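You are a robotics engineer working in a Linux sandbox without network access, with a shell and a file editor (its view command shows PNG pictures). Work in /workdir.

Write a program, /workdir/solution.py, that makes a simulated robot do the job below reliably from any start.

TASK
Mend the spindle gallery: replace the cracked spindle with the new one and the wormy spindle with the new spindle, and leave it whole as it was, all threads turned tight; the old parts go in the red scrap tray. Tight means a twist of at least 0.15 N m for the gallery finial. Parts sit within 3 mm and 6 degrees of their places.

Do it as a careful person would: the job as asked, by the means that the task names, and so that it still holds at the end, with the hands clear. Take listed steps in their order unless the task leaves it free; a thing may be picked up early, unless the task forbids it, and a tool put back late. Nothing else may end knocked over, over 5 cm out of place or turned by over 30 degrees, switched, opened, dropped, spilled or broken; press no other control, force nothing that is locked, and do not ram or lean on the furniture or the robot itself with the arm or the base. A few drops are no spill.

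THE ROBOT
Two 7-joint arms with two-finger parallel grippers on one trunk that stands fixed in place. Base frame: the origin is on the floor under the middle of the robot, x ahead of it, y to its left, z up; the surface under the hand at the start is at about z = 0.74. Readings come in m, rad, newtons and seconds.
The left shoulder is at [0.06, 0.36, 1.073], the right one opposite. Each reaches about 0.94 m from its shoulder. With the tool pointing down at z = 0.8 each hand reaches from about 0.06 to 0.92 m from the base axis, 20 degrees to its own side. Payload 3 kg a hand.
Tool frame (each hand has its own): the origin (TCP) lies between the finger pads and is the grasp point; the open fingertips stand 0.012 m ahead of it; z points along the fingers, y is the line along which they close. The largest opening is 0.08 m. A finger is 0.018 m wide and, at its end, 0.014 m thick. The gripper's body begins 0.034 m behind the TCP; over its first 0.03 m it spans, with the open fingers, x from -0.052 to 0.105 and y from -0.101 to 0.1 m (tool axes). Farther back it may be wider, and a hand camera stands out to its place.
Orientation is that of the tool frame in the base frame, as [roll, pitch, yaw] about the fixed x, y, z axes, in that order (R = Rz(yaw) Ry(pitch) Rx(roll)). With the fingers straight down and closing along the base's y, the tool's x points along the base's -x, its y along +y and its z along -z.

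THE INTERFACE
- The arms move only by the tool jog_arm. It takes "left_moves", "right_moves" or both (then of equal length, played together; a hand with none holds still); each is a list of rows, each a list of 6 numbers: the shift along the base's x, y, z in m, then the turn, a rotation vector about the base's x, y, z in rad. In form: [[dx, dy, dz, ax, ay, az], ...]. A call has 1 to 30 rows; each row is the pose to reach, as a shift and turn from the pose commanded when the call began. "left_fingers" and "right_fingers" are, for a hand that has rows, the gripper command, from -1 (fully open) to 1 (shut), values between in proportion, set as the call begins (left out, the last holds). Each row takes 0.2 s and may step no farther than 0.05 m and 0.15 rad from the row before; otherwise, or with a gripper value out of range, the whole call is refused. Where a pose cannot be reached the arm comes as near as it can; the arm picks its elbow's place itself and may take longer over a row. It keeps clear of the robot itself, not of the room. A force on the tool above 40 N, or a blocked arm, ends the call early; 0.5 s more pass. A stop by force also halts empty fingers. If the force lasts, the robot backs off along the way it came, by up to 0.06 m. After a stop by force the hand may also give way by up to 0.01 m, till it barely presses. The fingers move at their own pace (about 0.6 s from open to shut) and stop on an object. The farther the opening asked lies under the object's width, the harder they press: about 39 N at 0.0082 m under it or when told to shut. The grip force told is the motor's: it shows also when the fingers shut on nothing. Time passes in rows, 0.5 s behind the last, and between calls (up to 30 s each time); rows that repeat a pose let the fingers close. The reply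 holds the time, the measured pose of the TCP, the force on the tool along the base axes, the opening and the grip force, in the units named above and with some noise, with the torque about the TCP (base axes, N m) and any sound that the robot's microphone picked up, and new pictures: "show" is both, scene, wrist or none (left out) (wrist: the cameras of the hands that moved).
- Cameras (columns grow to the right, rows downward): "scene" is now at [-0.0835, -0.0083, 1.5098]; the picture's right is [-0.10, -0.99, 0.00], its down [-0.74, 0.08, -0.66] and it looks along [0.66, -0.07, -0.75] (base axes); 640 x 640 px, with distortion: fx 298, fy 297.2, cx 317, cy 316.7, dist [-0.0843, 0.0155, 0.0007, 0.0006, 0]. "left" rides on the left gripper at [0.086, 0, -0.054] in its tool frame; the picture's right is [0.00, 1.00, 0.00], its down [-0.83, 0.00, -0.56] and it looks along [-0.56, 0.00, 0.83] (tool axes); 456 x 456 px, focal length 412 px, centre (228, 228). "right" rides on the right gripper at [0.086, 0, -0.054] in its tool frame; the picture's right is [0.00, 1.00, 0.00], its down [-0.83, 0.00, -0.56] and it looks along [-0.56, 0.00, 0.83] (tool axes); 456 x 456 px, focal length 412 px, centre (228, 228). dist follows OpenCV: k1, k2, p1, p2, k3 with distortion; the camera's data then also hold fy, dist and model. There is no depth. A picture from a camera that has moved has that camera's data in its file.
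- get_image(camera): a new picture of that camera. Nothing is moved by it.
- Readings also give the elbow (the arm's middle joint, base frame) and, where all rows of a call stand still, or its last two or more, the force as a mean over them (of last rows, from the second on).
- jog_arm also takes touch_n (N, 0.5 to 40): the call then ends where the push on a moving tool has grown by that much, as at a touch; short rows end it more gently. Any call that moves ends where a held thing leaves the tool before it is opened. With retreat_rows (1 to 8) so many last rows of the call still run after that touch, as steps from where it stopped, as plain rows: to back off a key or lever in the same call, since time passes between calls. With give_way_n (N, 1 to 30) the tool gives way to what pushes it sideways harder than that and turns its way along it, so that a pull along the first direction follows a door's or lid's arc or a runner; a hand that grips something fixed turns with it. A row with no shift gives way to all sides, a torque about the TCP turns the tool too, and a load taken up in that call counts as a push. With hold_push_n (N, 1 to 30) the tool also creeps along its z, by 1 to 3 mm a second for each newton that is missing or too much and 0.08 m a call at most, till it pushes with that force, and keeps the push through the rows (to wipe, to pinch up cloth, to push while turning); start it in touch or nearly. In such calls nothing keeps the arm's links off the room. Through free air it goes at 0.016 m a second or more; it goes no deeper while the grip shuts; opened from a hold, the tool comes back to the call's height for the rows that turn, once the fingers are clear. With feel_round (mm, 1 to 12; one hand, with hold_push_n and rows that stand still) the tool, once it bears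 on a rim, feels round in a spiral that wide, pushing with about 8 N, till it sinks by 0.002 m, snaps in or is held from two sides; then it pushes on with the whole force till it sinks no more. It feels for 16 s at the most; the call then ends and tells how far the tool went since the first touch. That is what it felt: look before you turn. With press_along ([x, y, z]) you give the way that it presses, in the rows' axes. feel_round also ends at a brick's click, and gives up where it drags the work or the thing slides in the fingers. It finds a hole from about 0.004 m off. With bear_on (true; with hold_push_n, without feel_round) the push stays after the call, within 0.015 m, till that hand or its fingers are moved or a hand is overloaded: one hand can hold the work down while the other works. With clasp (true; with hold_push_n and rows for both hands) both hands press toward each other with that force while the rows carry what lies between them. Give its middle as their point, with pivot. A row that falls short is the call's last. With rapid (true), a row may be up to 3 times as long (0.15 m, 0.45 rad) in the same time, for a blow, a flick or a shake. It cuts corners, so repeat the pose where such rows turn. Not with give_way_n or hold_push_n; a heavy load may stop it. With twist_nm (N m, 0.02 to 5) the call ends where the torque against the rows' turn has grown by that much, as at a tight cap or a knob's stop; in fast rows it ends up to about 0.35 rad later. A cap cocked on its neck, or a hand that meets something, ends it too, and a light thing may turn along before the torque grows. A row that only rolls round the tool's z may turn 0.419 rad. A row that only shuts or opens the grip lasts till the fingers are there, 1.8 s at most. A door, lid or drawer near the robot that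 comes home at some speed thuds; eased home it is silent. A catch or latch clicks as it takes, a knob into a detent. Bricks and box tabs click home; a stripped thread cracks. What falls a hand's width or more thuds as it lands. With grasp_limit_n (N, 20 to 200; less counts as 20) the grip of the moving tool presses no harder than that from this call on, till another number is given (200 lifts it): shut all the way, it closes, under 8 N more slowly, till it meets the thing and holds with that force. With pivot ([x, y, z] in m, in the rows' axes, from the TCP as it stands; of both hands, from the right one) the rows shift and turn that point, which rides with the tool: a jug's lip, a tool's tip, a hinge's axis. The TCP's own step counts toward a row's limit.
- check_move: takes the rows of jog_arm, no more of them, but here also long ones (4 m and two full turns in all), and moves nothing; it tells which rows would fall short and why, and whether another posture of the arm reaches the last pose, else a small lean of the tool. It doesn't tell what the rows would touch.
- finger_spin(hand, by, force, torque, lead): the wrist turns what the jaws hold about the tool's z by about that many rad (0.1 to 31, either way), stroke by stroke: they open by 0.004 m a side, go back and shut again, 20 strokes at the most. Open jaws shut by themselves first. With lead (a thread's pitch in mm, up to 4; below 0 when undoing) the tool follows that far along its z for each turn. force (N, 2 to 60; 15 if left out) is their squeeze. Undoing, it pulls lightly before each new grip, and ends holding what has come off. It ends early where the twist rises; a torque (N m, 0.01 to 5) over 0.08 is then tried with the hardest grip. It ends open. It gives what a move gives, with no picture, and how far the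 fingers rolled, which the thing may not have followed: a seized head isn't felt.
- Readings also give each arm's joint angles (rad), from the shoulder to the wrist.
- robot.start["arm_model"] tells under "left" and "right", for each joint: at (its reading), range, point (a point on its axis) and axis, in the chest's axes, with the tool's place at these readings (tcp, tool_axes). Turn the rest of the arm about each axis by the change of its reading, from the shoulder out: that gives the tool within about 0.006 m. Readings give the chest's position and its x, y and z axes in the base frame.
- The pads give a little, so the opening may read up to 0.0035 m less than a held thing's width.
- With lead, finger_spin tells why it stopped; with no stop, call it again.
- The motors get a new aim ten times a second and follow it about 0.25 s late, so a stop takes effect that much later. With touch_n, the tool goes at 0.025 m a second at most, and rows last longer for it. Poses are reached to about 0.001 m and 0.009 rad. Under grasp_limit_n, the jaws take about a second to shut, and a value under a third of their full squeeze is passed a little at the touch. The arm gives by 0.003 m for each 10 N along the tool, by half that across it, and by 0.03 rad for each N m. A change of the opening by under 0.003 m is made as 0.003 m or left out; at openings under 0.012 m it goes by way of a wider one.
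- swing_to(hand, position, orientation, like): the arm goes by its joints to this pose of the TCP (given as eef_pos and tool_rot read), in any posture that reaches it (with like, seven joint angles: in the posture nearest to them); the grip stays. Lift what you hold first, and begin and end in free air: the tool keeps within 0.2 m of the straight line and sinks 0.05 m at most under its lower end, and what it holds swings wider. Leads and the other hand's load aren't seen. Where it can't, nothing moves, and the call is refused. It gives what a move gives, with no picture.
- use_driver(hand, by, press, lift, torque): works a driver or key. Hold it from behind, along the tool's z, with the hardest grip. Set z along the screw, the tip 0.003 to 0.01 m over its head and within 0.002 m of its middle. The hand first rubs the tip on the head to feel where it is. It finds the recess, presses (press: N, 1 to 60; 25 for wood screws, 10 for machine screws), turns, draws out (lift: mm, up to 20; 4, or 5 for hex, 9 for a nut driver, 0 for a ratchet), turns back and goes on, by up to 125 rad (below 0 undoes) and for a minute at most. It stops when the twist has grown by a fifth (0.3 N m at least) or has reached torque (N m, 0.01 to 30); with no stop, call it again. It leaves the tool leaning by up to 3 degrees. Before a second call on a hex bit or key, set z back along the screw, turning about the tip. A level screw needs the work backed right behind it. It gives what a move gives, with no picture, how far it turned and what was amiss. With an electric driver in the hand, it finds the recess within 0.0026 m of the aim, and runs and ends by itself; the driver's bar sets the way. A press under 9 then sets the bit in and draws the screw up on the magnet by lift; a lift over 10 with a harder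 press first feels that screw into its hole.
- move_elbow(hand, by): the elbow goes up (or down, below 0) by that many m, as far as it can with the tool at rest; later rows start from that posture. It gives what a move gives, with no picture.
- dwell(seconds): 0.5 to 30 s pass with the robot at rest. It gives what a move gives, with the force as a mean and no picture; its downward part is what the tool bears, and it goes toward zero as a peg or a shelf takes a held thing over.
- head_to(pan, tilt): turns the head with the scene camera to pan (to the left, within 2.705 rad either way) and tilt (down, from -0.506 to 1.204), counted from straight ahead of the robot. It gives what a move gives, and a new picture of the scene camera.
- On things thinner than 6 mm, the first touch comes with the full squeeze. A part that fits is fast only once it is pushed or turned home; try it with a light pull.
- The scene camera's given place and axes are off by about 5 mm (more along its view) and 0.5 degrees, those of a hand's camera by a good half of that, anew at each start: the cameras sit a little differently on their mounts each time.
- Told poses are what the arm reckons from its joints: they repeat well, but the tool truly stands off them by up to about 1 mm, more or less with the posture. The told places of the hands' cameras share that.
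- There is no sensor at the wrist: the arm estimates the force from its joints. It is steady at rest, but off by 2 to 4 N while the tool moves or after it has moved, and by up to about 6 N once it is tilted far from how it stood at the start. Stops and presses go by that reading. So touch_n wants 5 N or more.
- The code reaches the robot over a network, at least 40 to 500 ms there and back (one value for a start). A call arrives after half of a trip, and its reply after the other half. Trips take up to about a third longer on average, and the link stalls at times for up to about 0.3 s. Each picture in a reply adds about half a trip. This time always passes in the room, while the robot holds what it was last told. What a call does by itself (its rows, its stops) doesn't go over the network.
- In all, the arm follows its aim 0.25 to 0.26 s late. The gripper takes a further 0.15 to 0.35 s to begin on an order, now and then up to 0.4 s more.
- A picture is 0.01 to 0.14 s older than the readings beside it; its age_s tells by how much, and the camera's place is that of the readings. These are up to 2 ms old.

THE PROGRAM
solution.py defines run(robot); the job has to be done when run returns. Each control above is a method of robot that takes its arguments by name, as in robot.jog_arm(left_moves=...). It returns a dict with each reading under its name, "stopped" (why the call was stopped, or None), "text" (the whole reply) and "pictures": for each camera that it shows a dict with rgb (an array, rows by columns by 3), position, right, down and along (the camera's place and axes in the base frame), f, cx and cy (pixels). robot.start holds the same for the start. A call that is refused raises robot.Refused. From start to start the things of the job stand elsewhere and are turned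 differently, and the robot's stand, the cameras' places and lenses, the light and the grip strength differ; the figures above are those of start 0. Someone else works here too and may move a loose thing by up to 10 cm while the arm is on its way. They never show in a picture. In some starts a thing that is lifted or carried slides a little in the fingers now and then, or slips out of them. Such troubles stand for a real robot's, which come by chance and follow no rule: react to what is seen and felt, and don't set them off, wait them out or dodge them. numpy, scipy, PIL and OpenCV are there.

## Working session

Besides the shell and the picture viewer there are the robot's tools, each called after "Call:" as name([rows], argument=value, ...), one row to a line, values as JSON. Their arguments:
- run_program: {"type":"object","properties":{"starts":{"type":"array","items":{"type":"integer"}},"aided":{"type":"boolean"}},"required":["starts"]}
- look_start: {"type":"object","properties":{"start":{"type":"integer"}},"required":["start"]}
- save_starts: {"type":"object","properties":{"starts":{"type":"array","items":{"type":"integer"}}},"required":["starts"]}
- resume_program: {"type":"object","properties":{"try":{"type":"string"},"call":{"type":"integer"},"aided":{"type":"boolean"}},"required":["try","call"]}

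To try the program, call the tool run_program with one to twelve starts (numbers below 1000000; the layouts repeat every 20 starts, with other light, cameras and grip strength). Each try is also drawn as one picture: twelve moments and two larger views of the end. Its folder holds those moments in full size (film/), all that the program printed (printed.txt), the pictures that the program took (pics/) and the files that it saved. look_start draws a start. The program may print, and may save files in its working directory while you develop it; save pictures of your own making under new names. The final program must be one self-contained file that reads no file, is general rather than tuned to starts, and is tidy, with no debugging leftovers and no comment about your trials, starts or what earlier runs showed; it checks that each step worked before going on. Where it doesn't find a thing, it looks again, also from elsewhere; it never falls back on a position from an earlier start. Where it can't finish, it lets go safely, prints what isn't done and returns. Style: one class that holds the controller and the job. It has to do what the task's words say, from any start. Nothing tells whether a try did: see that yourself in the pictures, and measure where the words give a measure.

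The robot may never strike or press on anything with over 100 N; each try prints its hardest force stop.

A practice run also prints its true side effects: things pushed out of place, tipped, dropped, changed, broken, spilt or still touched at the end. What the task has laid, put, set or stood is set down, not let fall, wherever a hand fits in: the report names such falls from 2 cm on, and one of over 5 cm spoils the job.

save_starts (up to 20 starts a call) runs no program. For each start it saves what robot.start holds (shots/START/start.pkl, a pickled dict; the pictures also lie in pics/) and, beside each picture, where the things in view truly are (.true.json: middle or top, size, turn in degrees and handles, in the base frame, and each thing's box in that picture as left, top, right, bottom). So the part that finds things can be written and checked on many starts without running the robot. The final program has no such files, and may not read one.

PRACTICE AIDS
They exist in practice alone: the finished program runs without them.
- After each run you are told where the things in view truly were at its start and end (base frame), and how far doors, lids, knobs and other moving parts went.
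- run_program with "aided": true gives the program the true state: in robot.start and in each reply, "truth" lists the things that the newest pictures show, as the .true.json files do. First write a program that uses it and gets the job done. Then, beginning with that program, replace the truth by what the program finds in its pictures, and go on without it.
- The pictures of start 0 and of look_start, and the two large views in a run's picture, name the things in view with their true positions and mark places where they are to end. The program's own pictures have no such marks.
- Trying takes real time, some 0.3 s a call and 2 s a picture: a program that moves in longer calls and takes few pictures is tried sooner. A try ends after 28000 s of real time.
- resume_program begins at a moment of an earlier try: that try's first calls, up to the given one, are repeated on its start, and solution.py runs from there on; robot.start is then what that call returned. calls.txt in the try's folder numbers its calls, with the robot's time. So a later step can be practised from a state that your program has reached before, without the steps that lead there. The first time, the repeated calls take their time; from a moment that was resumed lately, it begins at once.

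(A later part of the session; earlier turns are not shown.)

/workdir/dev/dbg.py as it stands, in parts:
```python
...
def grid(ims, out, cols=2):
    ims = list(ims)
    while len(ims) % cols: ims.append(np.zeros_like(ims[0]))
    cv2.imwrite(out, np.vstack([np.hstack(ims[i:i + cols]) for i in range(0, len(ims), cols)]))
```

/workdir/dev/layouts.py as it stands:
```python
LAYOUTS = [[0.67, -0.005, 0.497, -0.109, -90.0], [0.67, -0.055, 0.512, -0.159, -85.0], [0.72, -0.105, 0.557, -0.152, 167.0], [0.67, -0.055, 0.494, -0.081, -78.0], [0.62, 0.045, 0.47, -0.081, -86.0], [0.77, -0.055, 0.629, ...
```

Call:
run_program(starts=[60,61,62,63,64,65,66,67,68,69,70,71], aided=true)

```text
start 60: the program ran to its end; ended at 548 s after 256 calls; force stops 1, the hardest at 40 N; side effects: none; picture: runs/018_start60/film.png
truly, at the start (base frame, m): spindle middle [0.515, 0.185, 0.808], turned -90.0 degrees; spindle middle [0.67, 0.047, 0.818], turned -90.0 degrees; spindle middle [0.515, 0.125, 0.808], turned -90.0 degrees; spindle middle [0.67, -0.107, 0.818], turned -90.0 degrees; top rail middle [0.67, -0.005, 0.869], turned -90.0 degrees; gallery finial middle [0.67, -0.005, 0.891], turned -90.0 degrees; cracked spindle middle [0.67, 0.097, 0.818], turned -90.0 degrees; wormy spindle middle [0.67, -0.057, 0.818], turned -90.0 degrees; scrap tray top [0.497, -0.109, 0.744], turned -90.0 degrees; red tape gun middle [0.614, 0.434, 0.769], turned 10.0 degrees; spindle gallery leaflet middle [0.837, -0.047, 0.873], turned -93.0 degrees; red scrap tray middle [0.497, -0.109, 0.757], turned -90.0 degrees; gallery base middle [0.67, -0.005, 0.817], turned -90.0 degrees
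truly, at the end (base frame, m): spindle middle [0.549, 0.054, 0.75], turned 63.0 degrees; spindle middle [0.67, 0.048, 0.818], turned -90.0 degrees; spindle middle [0.709, 0.102, 0.768], turned -54.0 degrees; spindle middle [0.67, -0.106, 0.818], turned -90.0 degrees; top rail middle [0.731, -0.276, 0.758], turned -90.0 degrees; gallery finial middle [0.53, 0.036, 0.755], turned 177.0 degrees; cracked spindle middle [0.581, 0.105, 0.753], turned 116.0 degrees; wormy spindle middle [0.586, -0.052, 0.774], turned -81.0 degrees; scrap tray top [0.497, -0.109, 0.744], turned -90.0 degrees; red tape gun middle [0.614, 0.434, 0.769], turned 10.0 degrees; brown carton right bottom flap middle [0.492, 0.655, 0.745], turned to -0.0 degrees (shut 90.0, open 0.0); brown carton back bottom flap middle [0.488, 0.685, 0.751], turned to 0.0 degrees (shut 90.0, open 0.0)
truly, parts that move: brown carton right bottom flap turns from 90 (shut) to 0 (open) degrees: -0 at the start, -0 to -0 on the way, -0 at the end; brown carton back bottom flap turns from 90 (shut) to 0 (open) degrees: 0 at the start, 0 to 0 on the way, 0 at the end

start 61: the program ran to its end; ended at 602 s after 275 calls; force stops 0; side effects: none; picture: runs/018_start61/film.png
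truly, at the start (base frame, m): spindle middle [0.515, 0.135, 0.808], turned -90.0 degrees; spindle middle [0.67, -0.003, 0.818], turned -90.0 degrees; spindle middle [0.515, 0.075, 0.808], turned -90.0 degrees; spindle middle [0.67, -0.157, 0.818], turned -90.0 degrees; top rail middle [0.67, -0.055, 0.869], turned -90.0 degrees; gallery finial middle [0.67, -0.055, 0.891], turned -90.0 degrees; cracked spindle middle [0.67, 0.047, 0.818], turned -90.0 degrees; wormy spindle middle [0.67, -0.107, 0.818], turned -90.0 degrees; scrap tray top [0.512, -0.159, 0.744], turned -85.0 degrees; red tape gun middle [0.614, 0.384, 0.769], turned 10.0 degrees; red scrap tray middle [0.512, -0.159, 0.757], turned -85.0 degrees; gallery base middle [0.67, -0.055, 0.817], turned -90.0 degrees
truly, at the end (base frame, m): spindle middle [0.569, -0.037, 0.75], turned -158.0 degrees; spindle middle [0.67, -0.004, 0.818], turned -90.0 degrees; spindle middle [0.619, 0.063, 0.767], turned 123.0 degrees; spindle middle [0.67, -0.158, 0.818], turned -90.0 degrees; top rail middle [0.671, -0.404, 0.762], turned -90.0 degrees; gallery finial middle [0.635, -0.064, 0.77], turned 29.0 degrees; cracked spindle middle [0.604, -0.057, 0.75], turned -164.0 degrees; wormy spindle middle [0.507, -0.121, 0.754], turned -26.0 degrees; scrap tray top [0.511, -0.159, 0.744], turned -85.0 degrees; red tape gun middle [0.614, 0.384, 0.769], turned 10.0 degrees; brown carton right bottom flap middle [0.493, 0.605, 0.745], turned to -0.0 degrees (shut 90.0, open 0.0); brown carton back bottom flap middle [0.489, 0.635, 0.751], turned to 0.0 degrees (shut 90.0, open 0.0); red scrap tray middle [0.511, -0.159, 0.757], turned -85.0 degrees; brown carton back wall middle [0.58, 0.635, 0.751], turned to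 178.0 degrees (shut 90.0, open 0.0)
truly, parts that move: brown carton right bottom flap turns from 90 (shut) to 0 (open) degrees: -0 at the start, -0 to -0 on the way, -0 at the end; brown carton back bottom flap turns from 90 (shut) to 0 (open) degrees: 0 at the start, 0 to 0 on the way, 0 at the end; brown carton right wall turns from 90 (shut) to 0 (open) degrees: 2 at the start, 2 to 2 on the way, 2 at the end; brown carton back wall turns from 90 (shut) to 0 (open) degrees: 178 at the start, 178 to 178 on the way, 178 at the end

start 62: the program ran to its end; ended at 409 s after 143 calls; force stops 0; side effects: none; picture: runs/018_start62/film.png
truly, at the start (base frame, m): spindle middle [0.565, 0.085, 0.808], turned -90.0 degrees; spindle middle [0.72, -0.053, 0.818], turned -90.0 degrees; spindle middle [0.565, 0.025, 0.808], turned -90.0 degrees; spindle middle [0.72, -0.207, 0.818], turned -90.0 degrees; top rail middle [0.72, -0.105, 0.869], turned -90.0 degrees; gallery finial middle [0.72, -0.105, 0.891], turned -90.0 degrees; cracked spindle middle [0.72, -0.003, 0.818], turned -90.0 degrees; wormy spindle middle [0.72, -0.157, 0.818], turned -90.0 degrees; scrap tray top [0.557, -0.152, 0.744], turned 167.0 degrees; red tape gun middle [0.664, 0.334, 0.769], turned 10.0 degrees; red scrap tray middle [0.557, -0.152, 0.757], turned 167.0 degrees; gallery base middle [0.72, -0.105, 0.817], turned -90.0 degrees
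truly, at the end (base frame, m): spindle middle [0.565, 0.085, 0.808], turned -90.0 degrees; spindle middle [0.719, -0.054, 0.818], turned -90.0 degrees; spindle middle [0.565, 0.025, 0.808], turned -90.0 degrees; spindle middle [0.719, -0.208, 0.818], turned -90.0 degrees; top rail middle [0.72, -0.657, 0.747], turned -90.0 degrees; gallery finial middle [0.586, -0.049, 0.755], turned 28.0 degrees; cracked spindle middle [0.652, -0.01, 0.763], turned -63.0 degrees; wormy spindle middle [0.72, -0.158, 0.818], turned -90.0 degrees; scrap tray top [0.557, -0.152, 0.744], turned 167.0 degrees; red tape gun middle [0.664, 0.334, 0.769], turned 10.0 degrees; gallery base middle [0.719, -0.106, 0.817], turned -90.0 degrees
truly, parts that move: brown carton right bottom flap turns from 90 (shut) to 0 (open) degrees: -0 at the start, -0 to -0 on the way, -0 at the end; brown carton back bottom flap turns from 90 (shut) to 0 (open) degrees: 0 at the start, 0 to 0 on the way, 0 at the end; brown carton right wall turns from 90 (shut) to 0 (open) degrees: 2 at the start, 2 to 2 on the way, 2 at the end; brown carton back wall turns from 90 (shut) to 0 (open) degrees: 178 at the start, 178 to 178 on the way, 178 at the end
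FAILED RuntimeError('the left hand met something (stopped in row 4 (right hand): the held thing left the tool; the commanded pose is now the measured one)')

start 63: the program ran to its end; ended at 582 s after 272 calls; force stops 0; side effects: none; picture: runs/018_start63/film.png
truly, at the start (base frame, m): spindle middle [0.515, 0.135, 0.808], turned -90.0 degrees; spindle middle [0.67, -0.003, 0.818], turned -90.0 degrees; spindle middle [0.515, 0.075, 0.808], turned -90.0 degrees; spindle middle [0.67, -0.157, 0.818], turned -90.0 degrees; top rail middle [0.67, -0.055, 0.869], turned -90.0 degrees; gallery finial middle [0.67, -0.055, 0.891], turned -90.0 degrees; cracked spindle middle [0.67, 0.047, 0.818], turned -90.0 degrees; wormy spindle middle [0.67, -0.107, 0.818], turned -90.0 degrees; scrap tray top [0.495, -0.081, 0.744], turned -78.0 degrees; red tape gun middle [0.614, 0.384, 0.769], turned 10.0 degrees; spindle gallery leaflet middle [0.863, -0.001, 0.873], turned -97.0 degrees; gallery base middle [0.67, -0.055, 0.817], turned -90.0 degrees; red scrap tray middle [0.495, -0.081, 0.757], turned -78.0 degrees
truly, at the end (base frame, m): spindle middle [0.61, 0.026, 0.75], turned 172.0 degrees; spindle middle [0.67, -0.002, 0.818], turned -90.0 degrees; spindle middle [0.467, 0.11, 0.762], turned -143.0 degrees; spindle middle [0.67, -0.156, 0.818], turned -90.0 degrees; top rail middle [0.562, -0.299, 0.747], turned -100.0 degrees; gallery finial middle [0.478, -0.073, 0.759], turned -21.0 degrees; cracked spindle middle [0.607, -0.072, 0.75], turned 169.0 degrees; wormy spindle middle [0.58, -0.087, 0.774], turned -96.0 degrees; scrap tray top [0.485, -0.08, 0.744], turned -81.0 degrees; red tape gun middle [0.614, 0.384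, 0.769], turned 10.0 degrees; brown carton right bottom flap middle [0.492, 0.605, 0.745], turned to -0.0 degrees (shut 90.0, open 0.0); brown carton back bottom flap middle [0.488, 0.635, 0.751], turned to 0.0 degrees (shut 90.0, open 0.0); brown carton right wall middle [0.58, 0.605, 0.745], turned to 2.0 degrees (shut 90.0, open 0.0); brown carton back wall middle [0.58, 0.635, 0.751], turned to 178.0 degrees (shut 90.0, open 0.0)
truly, parts that move: brown carton right bottom flap turns from 90 (shut) to 0 (open) degrees: -0 at the start, -0 to -0 on the way, -0 at the end; brown carton back bottom flap turns from 90 (shut) to 0 (open) degrees: 0 at the start, 0 to 0 on the way, 0 at the end; brown carton right wall turns from 90 (shut) to 0 (open) degrees: 2 at the start, 2 to 2 on the way, 2 at the end; brown carton back wall turns from 90 (shut) to 0 (open) degrees: 178 at the start, 178 to 178 on the way, 178 at the end

start 64: the program ran to its end; ended at 575 s after 259 calls; force stops 0; side effects: gallery cracked was dropped, not set down; picture: runs/018_start64/film.png
truly, at the start (base frame, m): spindle middle [0.465, 0.235, 0.808], turned -90.0 degrees; spindle middle [0.62, 0.097, 0.818], turned -90.0 degrees; spindle middle [0.465, 0.175, 0.808], turned -90.0 degrees; spindle middle [0.62, -0.057, 0.818], turned -90.0 degrees; top rail middle [0.62, 0.045, 0.869], turned -90.0 degrees; gallery finial middle [0.62, 0.045, 0.891], turned -90.0 degrees; cracked spindle middle [0.62, 0.147, 0.818], turned -90.0 degrees; wormy spindle middle [0.62, -0.007, 0.818], turned -90.0 degrees; scrap tray top [0.47, -0.081, 0.744], turned -86.0 degrees; red scrap tray middle [0.47, -0.081, 0.757], turned -86.0 degrees; gallery base middle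 [0.62, 0.045, 0.817], turned -90.0 degrees; red tape gun middle [0.564, 0.484, 0.769], turned 10.0 degrees
truly, at the end (base frame, m): spindle middle [0.49, 0.122, 0.76], turned -54.0 degrees; spindle middle [0.62, 0.097, 0.818], turned -90.0 degrees; spindle middle [0.545, 0.117, 0.75], turned 8.0 degrees; spindle middle [0.62, -0.057, 0.818], turned -90.0 degrees; top rail middle [0.621, -0.249, 0.817], turned -90.0 degrees; gallery finial middle [0.483, 0.066, 0.755], turned 2.0 degrees; cracked spindle middle [0.46, 0.09, 0.75], turned -69.0 degrees; wormy spindle middle [0.419, -0.077, 0.754], turned 5.0 degrees; scrap tray top [0.47, -0.081, 0.744], turned -86.0 degrees; red tape gun middle [0.564, 0.484, 0.769], turned 10.0 degrees

start 65: the program ran to its end; ended at 402 s after 114 calls; force stops 0; side effects: none; picture: runs/018_start65/film.png
truly, at the start (base frame, m): spindle middle [0.615, 0.135, 0.808], turned -90.0 degrees; spindle middle [0.77, -0.003, 0.818], turned -90.0 degrees; spindle middle [0.615, 0.075, 0.808], turned -90.0 degrees; spindle middle [0.77, -0.157, 0.818], turned -90.0 degrees; top rail middle [0.77, -0.055, 0.869], turned -90.0 degrees; gallery finial middle [0.77, -0.055, 0.891], turned -90.0 degrees; cracked spindle middle [0.77, 0.047, 0.818], turned -90.0 degrees; wormy spindle middle [0.77, -0.107, 0.818], turned -90.0 degrees; scrap tray top [0.629, -0.161, 0.744], turned 94.0 degrees; red scrap tray middle [0.629, -0.161, 0.757], turned 94.0 degrees; red tape gun middle [0.714, 0.384, 0.769], turned 10.0 degrees; gallery base middle [0.77, -0.055, 0.817], turned -90.0 degrees
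truly, at the end (base frame, m): spindle middle [0.615, 0.135, 0.808], turned -90.0 degrees; spindle middle [0.769, -0.004, 0.818], turned -90.0 degrees; spindle middle [0.615, 0.075, 0.808], turned -90.0 degrees; spindle middle [0.769, -0.158, 0.818], turned -90.0 degrees; top rail middle [0.774, -0.607, 0.747], turned -91.0 degrees; gallery finial middle [0.63, -0.017, 0.755], turned 125.0 degrees; cracked spindle middle [0.769, 0.046, 0.818], turned -90.0 degrees; wormy spindle middle [0.769, -0.108, 0.818], turned -90.0 degrees; scrap tray top [0.629, -0.161, 0.744], turned 94.0 degrees; red tape gun middle [0.714, 0.384, 0.769], turned 10.0 degrees; brown carton right bottom flap middle [0.593, 0.605, 0.745], turned to -0.0 degrees (shut 90.0, open 0.0); brown carton back bottom flap middle [0.589, 0.635, 0.751], turned to 0.0 degrees (shut 90.0, open 0.0)
truly, parts that move: brown carton right bottom flap turns from 90 (shut) to 0 (open) degrees: -0 at the start, -0 to -0 on the way, -0 at the end; brown carton back bottom flap turns from 90 (shut) to 0 (open) degrees: 0 at the start, 0 to 0 on the way, 0 at the end
other the left hand met something (stopped in row 3 (right hand): the held thing left the tool; the commanded pose is now the measured one)
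FAILED RuntimeError('the left hand met something (stopped in row 3 (right hand): the held thing left the tool; the commanded pose is now the measured one)')

start 66: the program ran to its end; ended at 360 s after 106 calls; force stops 0; side effects: none; picture: runs/018_start66/film.png
truly, at the start (base frame, m): spindle middle [0.515, 0.185, 0.808], turned -90.0 degrees; spindle middle [0.67, 0.047, 0.818], turned -90.0 degrees; spindle middle [0.515, 0.125, 0.808], turned -90.0 degrees; spindle middle [0.67, -0.107, 0.818], turned -90.0 degrees; top rail middle [0.67, -0.005, 0.869], turned -90.0 degrees; gallery finial middle [0.67, -0.005, 0.891], turned -90.0 degrees; cracked spindle middle [0.67, 0.097, 0.818], turned -90.0 degrees; wormy spindle middle [0.67, -0.057, 0.818], turned -90.0 degrees; scrap tray top [0.512, -0.167, 0.744], turned -85.0 degrees; red tape gun middle [0.614, 0.434, 0.769], turned 10.0 degrees; red scrap tray middle [0.512, -0.167, 0.757], turned -85.0 degrees; gallery base middle [0.67, -0.005, 0.817], turned -90.0 degrees; spindle gallery leaflet middle [0.85, 0.028, 0.873], turned -89.0 degrees
truly, at the end (base frame, m): 
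truly, parts that move: brown carton right bottom flap turns from 90 (shut) to 0 (open) degrees: -0 at the start, -0 to -0 on the way, -0 at the end; brown carton back bottom flap turns from 90 (shut) to 0 (open) degrees: 0 at the start, 0 to 0 on the way, 0 at the end
FAILED RuntimeError('the top rail slipped out of the right hand')

start 67: the program ran to its end; ended at 603 s after 272 calls; force stops 0; side effects: gallery wormy was dropped, not set down; picture: runs/018_start67/film.png
truly, at the start (base frame, m): spindle middle [0.515, 0.135, 0.808], turned -90.0 degrees; spindle middle [0.67, -0.003, 0.818], turned -90.0 degrees; spindle middle [0.515, 0.075, 0.808], turned -90.0 degrees; spindle middle [0.67, -0.157, 0.818], turned -90.0 degrees; top rail middle [0.67, -0.055, 0.869], turned -90.0 degrees; gallery finial middle [0.67, -0.055, 0.891], turned -90.0 degrees; cracked spindle middle [0.67, 0.047, 0.818], turned -90.0 degrees; wormy spindle middle [0.67, -0.107, 0.818], turned -90.0 degrees; scrap tray top [0.506, -0.134, 0.744], turned -103.0 degrees; red scrap tray middle [0.506, -0.134, 0.757], turned -103.0 degrees; gallery base middle [0.67, -0.055, 0.817], turned -90.0 degrees; red tape gun middle [0.614, 0.384, 0.769], turned 10.0 degrees
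truly, at the end (base frame, m): spindle middle [0.522, -0.023, 0.769], turned 171.0 degrees; spindle middle [0.671, -0.003, 0.818], turned -90.0 degrees; spindle middle [0.591, -0.013, 0.758], turned 102.0 degrees; spindle middle [0.67, -0.157, 0.818], turned -90.0 degrees; top rail middle [0.604, -0.34, 0.747], turned -83.0 degrees; gallery finial middle [0.571, -0.039, 0.751], turned 99.0 degrees; cracked spindle middle [0.613, -0.037, 0.75], turned -1.0 degrees; wormy spindle middle [0.531, -0.104, 0.754], turned 137.0 degrees; scrap tray top [0.493, -0.136, 0.744], turned -105.0 degrees; red tape gun middle [0.614, 0.384, 0.769], turned 10.0 degrees; brown carton right bottom flap middle [0.492, 0.605, 0.745], turned to -0.0 degrees (shut 90.0, open 0.0); brown carton back bottom flap middle [0.488, 0.635, 0.751], turned to 0.0 degrees (shut 90.0, open 0.0); brown carton back wall middle [0.58, 0.635, 0.751], turned to 178.0 degrees (shut 90.0, open 0.0)
truly, parts that move: brown carton right bottom flap turns from 90 (shut) to 0 (open) degrees: -0 at the start, -0 to -0 on the way, -0 at the end; brown carton back bottom flap turns from 90 (shut) to 0 (open) degrees: 0 at the start, 0 to 0 on the way, 0 at the end; brown carton back wall turns from 90 (shut) to 0 (open) degrees: 178 at the start, 178 to 178 on the way, 178 at the end

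start 68: the program ran to its end; ended at 606 s after 269 calls; force stops 0; side effects: none; picture: runs/018_start68/film.png
truly, at the start (base frame, m): spindle middle [0.465, 0.135, 0.808], turned -90.0 degrees; spindle middle [0.62, -0.003, 0.818], turned -90.0 degrees; spindle middle [0.465, 0.075, 0.808], turned -90.0 degrees; spindle middle [0.62, -0.157, 0.818], turned -90.0 degrees; top rail middle [0.62, -0.055, 0.869], turned -90.0 degrees; gallery finial middle [0.62, -0.055, 0.891], turned -90.0 degrees; cracked spindle middle [0.62, 0.047, 0.818], turned -90.0 degrees; wormy spindle middle [0.62, -0.107, 0.818], turned -90.0 degrees; scrap tray top [0.451, -0.178, 0.744], turned -84.0 degrees; gallery base middle [0.62, -0.055, 0.817], turned -90.0 degrees; red tape gun middle [0.564, 0.384, 0.769], turned 10.0 degrees; red scrap tray middle [0.451, -0.178, 0.757], turned -84.0 degrees
truly, at the end (base frame, m): spindle middle [0.52, -0.04, 0.75], turned -175.0 degrees; spindle middle [0.62, -0.002, 0.818], turned -90.0 degrees; spindle middle [0.576, 0.064, 0.769], turned 116.0 degrees; spindle middle [0.62, -0.156, 0.818], turned -90.0 degrees; top rail middle [0.618, -0.467, 0.747], turned -91.0 degrees; gallery finial middle [0.495, -0.029, 0.755], turned -168.0 degrees; cracked spindle middle [0.689, 0.05, 0.763], turned -69.0 degrees; wormy spindle middle [0.581, -0.1, 0.807], turned -90.0 degrees; scrap tray top [0.451, -0.178, 0.744], turned -84.0 degrees; red tape gun middle [0.564, 0.384, 0.769], turned 10.0 degrees; brown carton back bottom flap middle [0.439, 0.635, 0.751], turned to 0.0 degrees (shut 90.0, open 0.0); red scrap tray middle [0.451, -0.178, 0.757], turned -84.0 degrees; brown carton back wall middle [0.53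, 0.635, 0.751], turned to 178.0 degrees (shut 90.0, open 0.0)
truly, parts that move: brown carton right bottom flap turns from 90 (shut) to 0 (open) degrees: -0 at the start, -0 to -0 on the way, -0 at the end; brown carton back bottom flap turns from 90 (shut) to 0 (open) degrees: 0 at the start, 0 to 0 on the way, 0 at the end; brown carton back wall turns from 90 (shut) to 0 (open) degrees: 178 at the start, 178 to 178 on the way, 178 at the end

start 69: the program ran to its end; ended at 639 s after 266 calls; force stops 0; side effects: gallery wormy was dropped, not set down; gallery cracked was dropped, not set down; picture: runs/018_start69/film.png
truly, at the start (base frame, m): spindle middle [0.565, 0.135, 0.808], turned -90.0 degrees; spindle middle [0.72, -0.003, 0.818], turned -90.0 degrees; spindle middle [0.565, 0.075, 0.808], turned -90.0 degrees; spindle middle [0.72, -0.157, 0.818], turned -90.0 degrees; top rail middle [0.72, -0.055, 0.869], turned -90.0 degrees; gallery finial middle [0.72, -0.055, 0.891], turned -90.0 degrees; cracked spindle middle [0.72, 0.047, 0.818], turned -90.0 degrees; wormy spindle middle [0.72, -0.107, 0.818], turned -90.0 degrees; scrap tray top [0.579, -0.225, 0.744], turned -79.0 degrees; red scrap tray middle [0.579, -0.225, 0.757], turned -79.0 degrees; red tape gun middle [0.664, 0.384, 0.769], turned 10.0 degrees; gallery base middle [0.72, -0.055, 0.817], turned -90.0 degrees
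truly, at the end (base frame, m): spindle middle [0.612, -0.005, 0.75], turned 13.0 degrees; spindle middle [0.72, -0.003, 0.818], turned -90.0 degrees; spindle middle [0.658, -0.01, 0.756], turned -132.0 degrees; spindle middle [0.719, -0.157, 0.818], turned -90.0 degrees; top rail middle [0.727, -0.432, 0.747], turned -90.0 degrees; gallery finial middle [0.658, -0.055, 0.755], turned -131.0 degrees; cracked spindle middle [0.522, -0.005, 0.75], turned 150.0 degrees; wormy spindle middle [0.599, -0.073, 0.75], turned 90.0 degrees; scrap tray top [0.579, -0.225, 0.744], turned -79.0 degrees; brown carton right bottom flap middle [0.543, 0.605, 0.745], turned to -0.0 degrees (shut 90.0, open 0.0); red tape gun middle [0.664, 0.384, 0.769], turned 10.0 degrees; red scrap tray middle [0.579, -0.225, 0.757], turned -79.0 degrees; brown carton back bottom flap middle [0.539, 0.635, 0.751], turned to 0.0 degrees (shut 90.0, open 0.0)
truly, parts that move: brown carton right bottom flap turns from 90 (shut) to 0 (open) degrees: -0 at the start, -0 to -0 on the way, -0 at the end; brown carton back bottom flap turns from 90 (shut) to 0 (open) degrees: 0 at the start, 0 to 0 on the way, 0 at the end

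start 70: the program ran to its end; ended at 552 s after 255 calls; force stops 0; side effects: gallery cracked was dropped, not set down; picture: runs/018_start70/film.png
truly, at the start (base frame, m): spindle middle [0.465, 0.185, 0.808], turned -90.0 degrees; spindle middle [0.62, 0.047, 0.818], turned -90.0 degrees; spindle middle [0.465, 0.125, 0.808], turned -90.0 degrees; spindle middle [0.62, -0.107, 0.818], turned -90.0 degrees; top rail middle [0.62, -0.005, 0.869], turned -90.0 degrees; gallery finial middle [0.62, -0.005, 0.891], turned -90.0 degrees; cracked spindle middle [0.62, 0.097, 0.818], turned -90.0 degrees; wormy spindle middle [0.62, -0.057, 0.818], turned -90.0 degrees; scrap tray top [0.456, -0.154, 0.744], turned -75.0 degrees; red tape gun middle [0.564, 0.434, 0.769], turned 10.0 degrees; gallery base middle [0.62, -0.005, 0.817], turned -90.0 degrees; red scrap tray middle [0.456, -0.154, 0.757], turned -75.0 degrees; spindle gallery leaflet middle [0.911, 0.11, 0.873], turned -89.0 degrees
truly, at the end (base frame, m): spindle middle [0.532, 0.032, 0.755], turned -168.0 degrees; spindle middle [0.62, 0.047, 0.818], turned -90.0 degrees; spindle middle [0.577, 0.085, 0.769], turned -95.0 degrees; spindle middle [0.619, -0.107, 0.818], turned -90.0 degrees; top rail middle [0.695, -0.255, 0.757], turned -133.0 degrees; gallery finial middle [0.479, -0.003, 0.755], turned -174.0 degrees; cracked spindle middle [0.486, 0.081, 0.75], turned -84.0 degrees; wormy spindle middle [0.535, -0.046, 0.772], turned -80.0 degrees; scrap tray top [0.456, -0.154, 0.744], turned -75.0 degrees; red tape gun middle [0.564, 0.434, 0.769], turned 10.0 degrees; brown carton right bottom flap middle [0.443, 0.655, 0.745], turned to -0.0 degrees (shut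 90.0, open 0.0); red scrap tray middle [0.456, -0.154, 0.757], turned -75.0 degrees; brown carton back bottom flap middle [0.439, 0.685, 0.751], turned to 0.0 degrees (shut 90.0, open 0.0); brown carton right wall middle [0.53, 0.655, 0.745], turned to 2.0 degrees (shut 90.0, open 0.0)
truly, parts that move: brown carton right bottom flap turns from 90 (shut) to 0 (open) degrees: -0 at the start, -0 to -0 on the way, -0 at the end; brown carton back bottom flap turns from 90 (shut) to 0 (open) degrees: 0 at the start, 0 to 0 on the way, 0 at the end; brown carton right wall turns from 90 (shut) to 0 (open) degrees: 2 at the start, 2 to 2 on the way, 2 at the end

start 71: the program ran to its end; ended at 635 s after 285 calls; force stops 0; side effects: gallery cracked was dropped, not set down; picture: runs/018_start71/film.png
truly, at the start (base frame, m): spindle middle [0.515, 0.135, 0.808], turned -90.0 degrees; spindle middle [0.67, -0.003, 0.818], turned -90.0 degrees; spindle middle [0.515, 0.075, 0.808], turned -90.0 degrees; spindle middle [0.67, -0.157, 0.818], turned -90.0 degrees; top rail middle [0.67, -0.055, 0.869], turned -90.0 degrees; gallery finial middle [0.67, -0.055, 0.891], turned -90.0 degrees; cracked spindle middle [0.67, 0.047, 0.818], turned -90.0 degrees; wormy spindle middle [0.67, -0.107, 0.818], turned -90.0 degrees; scrap tray top [0.503, -0.184, 0.744], turned -83.0 degrees; red tape gun middle [0.614, 0.384, 0.769], turned 10.0 degrees; gallery base middle [0.67, -0.055, 0.817], turned -90.0 degrees; red scrap tray middle [0.503, -0.184, 0.757], turned -83.0 degrees; spindle gallery leaflet middle [0.903, 0.022, 0.873], turned -102.0 degrees
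truly, at the end (base frame, m): spindle middle [0.587, 0.055, 0.75], turned -139.0 degrees; spindle middle [0.67, -0.002, 0.818], turned -90.0 degrees; spindle middle [0.784, 0.014, 0.75], turned -41.0 degrees; spindle middle [0.671, -0.156, 0.818], turned -89.0 degrees; top rail middle [0.764, -0.236, 0.747], turned -79.0 degrees; gallery finial middle [0.564, -0.042, 0.755], turned -135.0 degrees; cracked spindle middle [0.592, -0.045, 0.75], turned -158.0 degrees; wormy spindle middle [0.467, -0.185, 0.754], turned 33.0 degrees; scrap tray top [0.503, -0.184, 0.744], turned -83.0 degrees; red tape gun middle [0.614, 0.384, 0.769], turned 10.0 degrees; brown carton back bottom flap middle [0.488, 0.635, 0.751], turned to 0.0 degrees (shut 90.0, open 0.0); red scrap tray middle [0.503, -0.184, 0.757], turned -83.0 degrees; brown carton back wall middle [0.58, 0.635, 0.751], turned to 178.0 degrees (shut 90.0, open 0.0)
truly, parts that move: brown carton back bottom flap turns from 90 (shut) to 0 (open) degrees: 0 at the start, 0 to 0 on the way, 0 at the end; brown carton back wall turns from 90 (shut) to 0 (open) degrees: 178 at the start, 178 to 178 on the way, 178 at the end
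```

```bash
cd /workdir && cat > /tmp/s.py <<'E'
exec(open('dev/t8.py').read())
import pickle
ims=[]
for f in sorted(glob.glob('runs/018_*/samples.pkl')):
    S=pickle.load(open(f,'rb'))
    sp=[s for s in S if 'spindle' in s['name']]
    if len(sp)>=3:
        im=np.asarray(sp[-1]['pics'][0]['rgb'])[...,::-1].copy()
        cv2.putText(im,f[14:16],(200,20),0,0.7,(0,255,255),2); ims.append(im)
grid(ims,'/tmp/m.png',3)
print([o for o in S[-1]['truth'] if 'spindle' in o['name']][:3])
E
python3 /tmp/s.py; for s in 62 65 66; do grep -B3 -m1 "left the tool" runs/018_start$s/log.txt | sed -E 's/ q \[[^]]*\]//' | cut -c1-220; grep -A12 "> lift_rail" runs/018_start$s/log.txt | grep "fingers': 1.0" | cut -c1-40; done
```

```text
[{'name': 'spindle', 'centre': [0.587, 0.055, 0.75], 'size': [0.021, 0.021, 0.109], 'yaw': -139.0, 'tilt': 91, 'foot_top_z': [0.737, 0.763]}, {'name': 'spindle', 'centre': [0.67, -0.002, 0.818], 'size': [0.021, 0.021, 0.109], 'yaw': -90.0, 'tilt': 0, 'foot_top_z': [0.763, 0.872]}, {'name': 'spindle', 'centre': [0.784, 0.014, 0.75], 'size': [0.021, 0.021, 0.109], 'yaw': -41.0, 'tilt': 91, 'foot_top_z': [0.738, 0.763]}]
      #128 388.9s jog_ l n1 {'left_fingers': 1.0} -> [0.7185, -0.0036, 0.8582] [-3.138, 0.7, -3.135] F [-0.5, 2.4, 2.3] Tz -0.23 o 0.0176 33.9
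  > draw_out left
     #129 390.5s jog_ l n5 {'touch_n': 30} -> [0.7187, -0.0033, 0.8777] [-3.138, 0.698, -3.135] F [-0.8, 1.8, 1.6] Tz -0.16 o 0.0176 34.1
    #130 391.5s jog_ l n6  -> [0.6753, -0.0169, 0.8809] [-3.137, 0.702, -3.134] F [-0.3, 0.7, 1.3] Tz -0.07 o 0.0 24.8 !! stopped in row 3 (left hand): the held thing left the tool; the commanded pose is now the measured
  < spindle_grip <[0.    0.    0.083] h180.0 t139.9>
  > take_spindle cracked spindle <[0.7693 0.0459 0.774 ] h0.1 t0.0> <[0.    0.    0.083] h180.0 t139.9>
     #113 401.1s jog_ l n1 {'left_fingers': 0.1499999999999999} -> [0.4203, 0.4094, 1.1003] [-3.138, -0.002, 3.138] F [0.9, 0.1, 0.9] Tz -0.1 o 0.0339 0.1
     #114 402.3s jog_ l n14  -> [0.4686, 0.3552, 1.0734] [-3.14, 0.1, -3.141] F [-1.3, -0.7, 2.2] Tz -0.23 o 0.0339 0.0 !! heard: thud stopped in row 3 (right hand): the held thing left the tool; the commanded pose is no
  > grasp right top rail <[ 0.6694 -0.0047  0.8696] h0.0 t0.0>
     #103 351.2s jog_ r n1 {'right_fingers': 1.0} -> [0.6699, -0.0051, 0.8729] [3.141, 0.005, -1.567] F [-1.0, 1.4, 2.3] Tz -0.05 o 0.0338 27.0
    #104 353.5s jog_ r n7 {'touch_n': 15} -> [0.6692, -0.0051, 0.903] [-3.14, 0.005, -1.567] F [1.5, -0.1, 1.7] Tz -0.04 o 0.0338 27.7
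    #105 359.2s jog_ r n22  -> [0.6689, -0.4365, 0.9062] [3.136, 0.0, -1.574] F [0.8, 0.3, 2.9] Tz 0.05 o 0.0 19.2 !! heard: thud stopped in row 22 (right hand): the held thing left the tool; the commanded pose is now th
```

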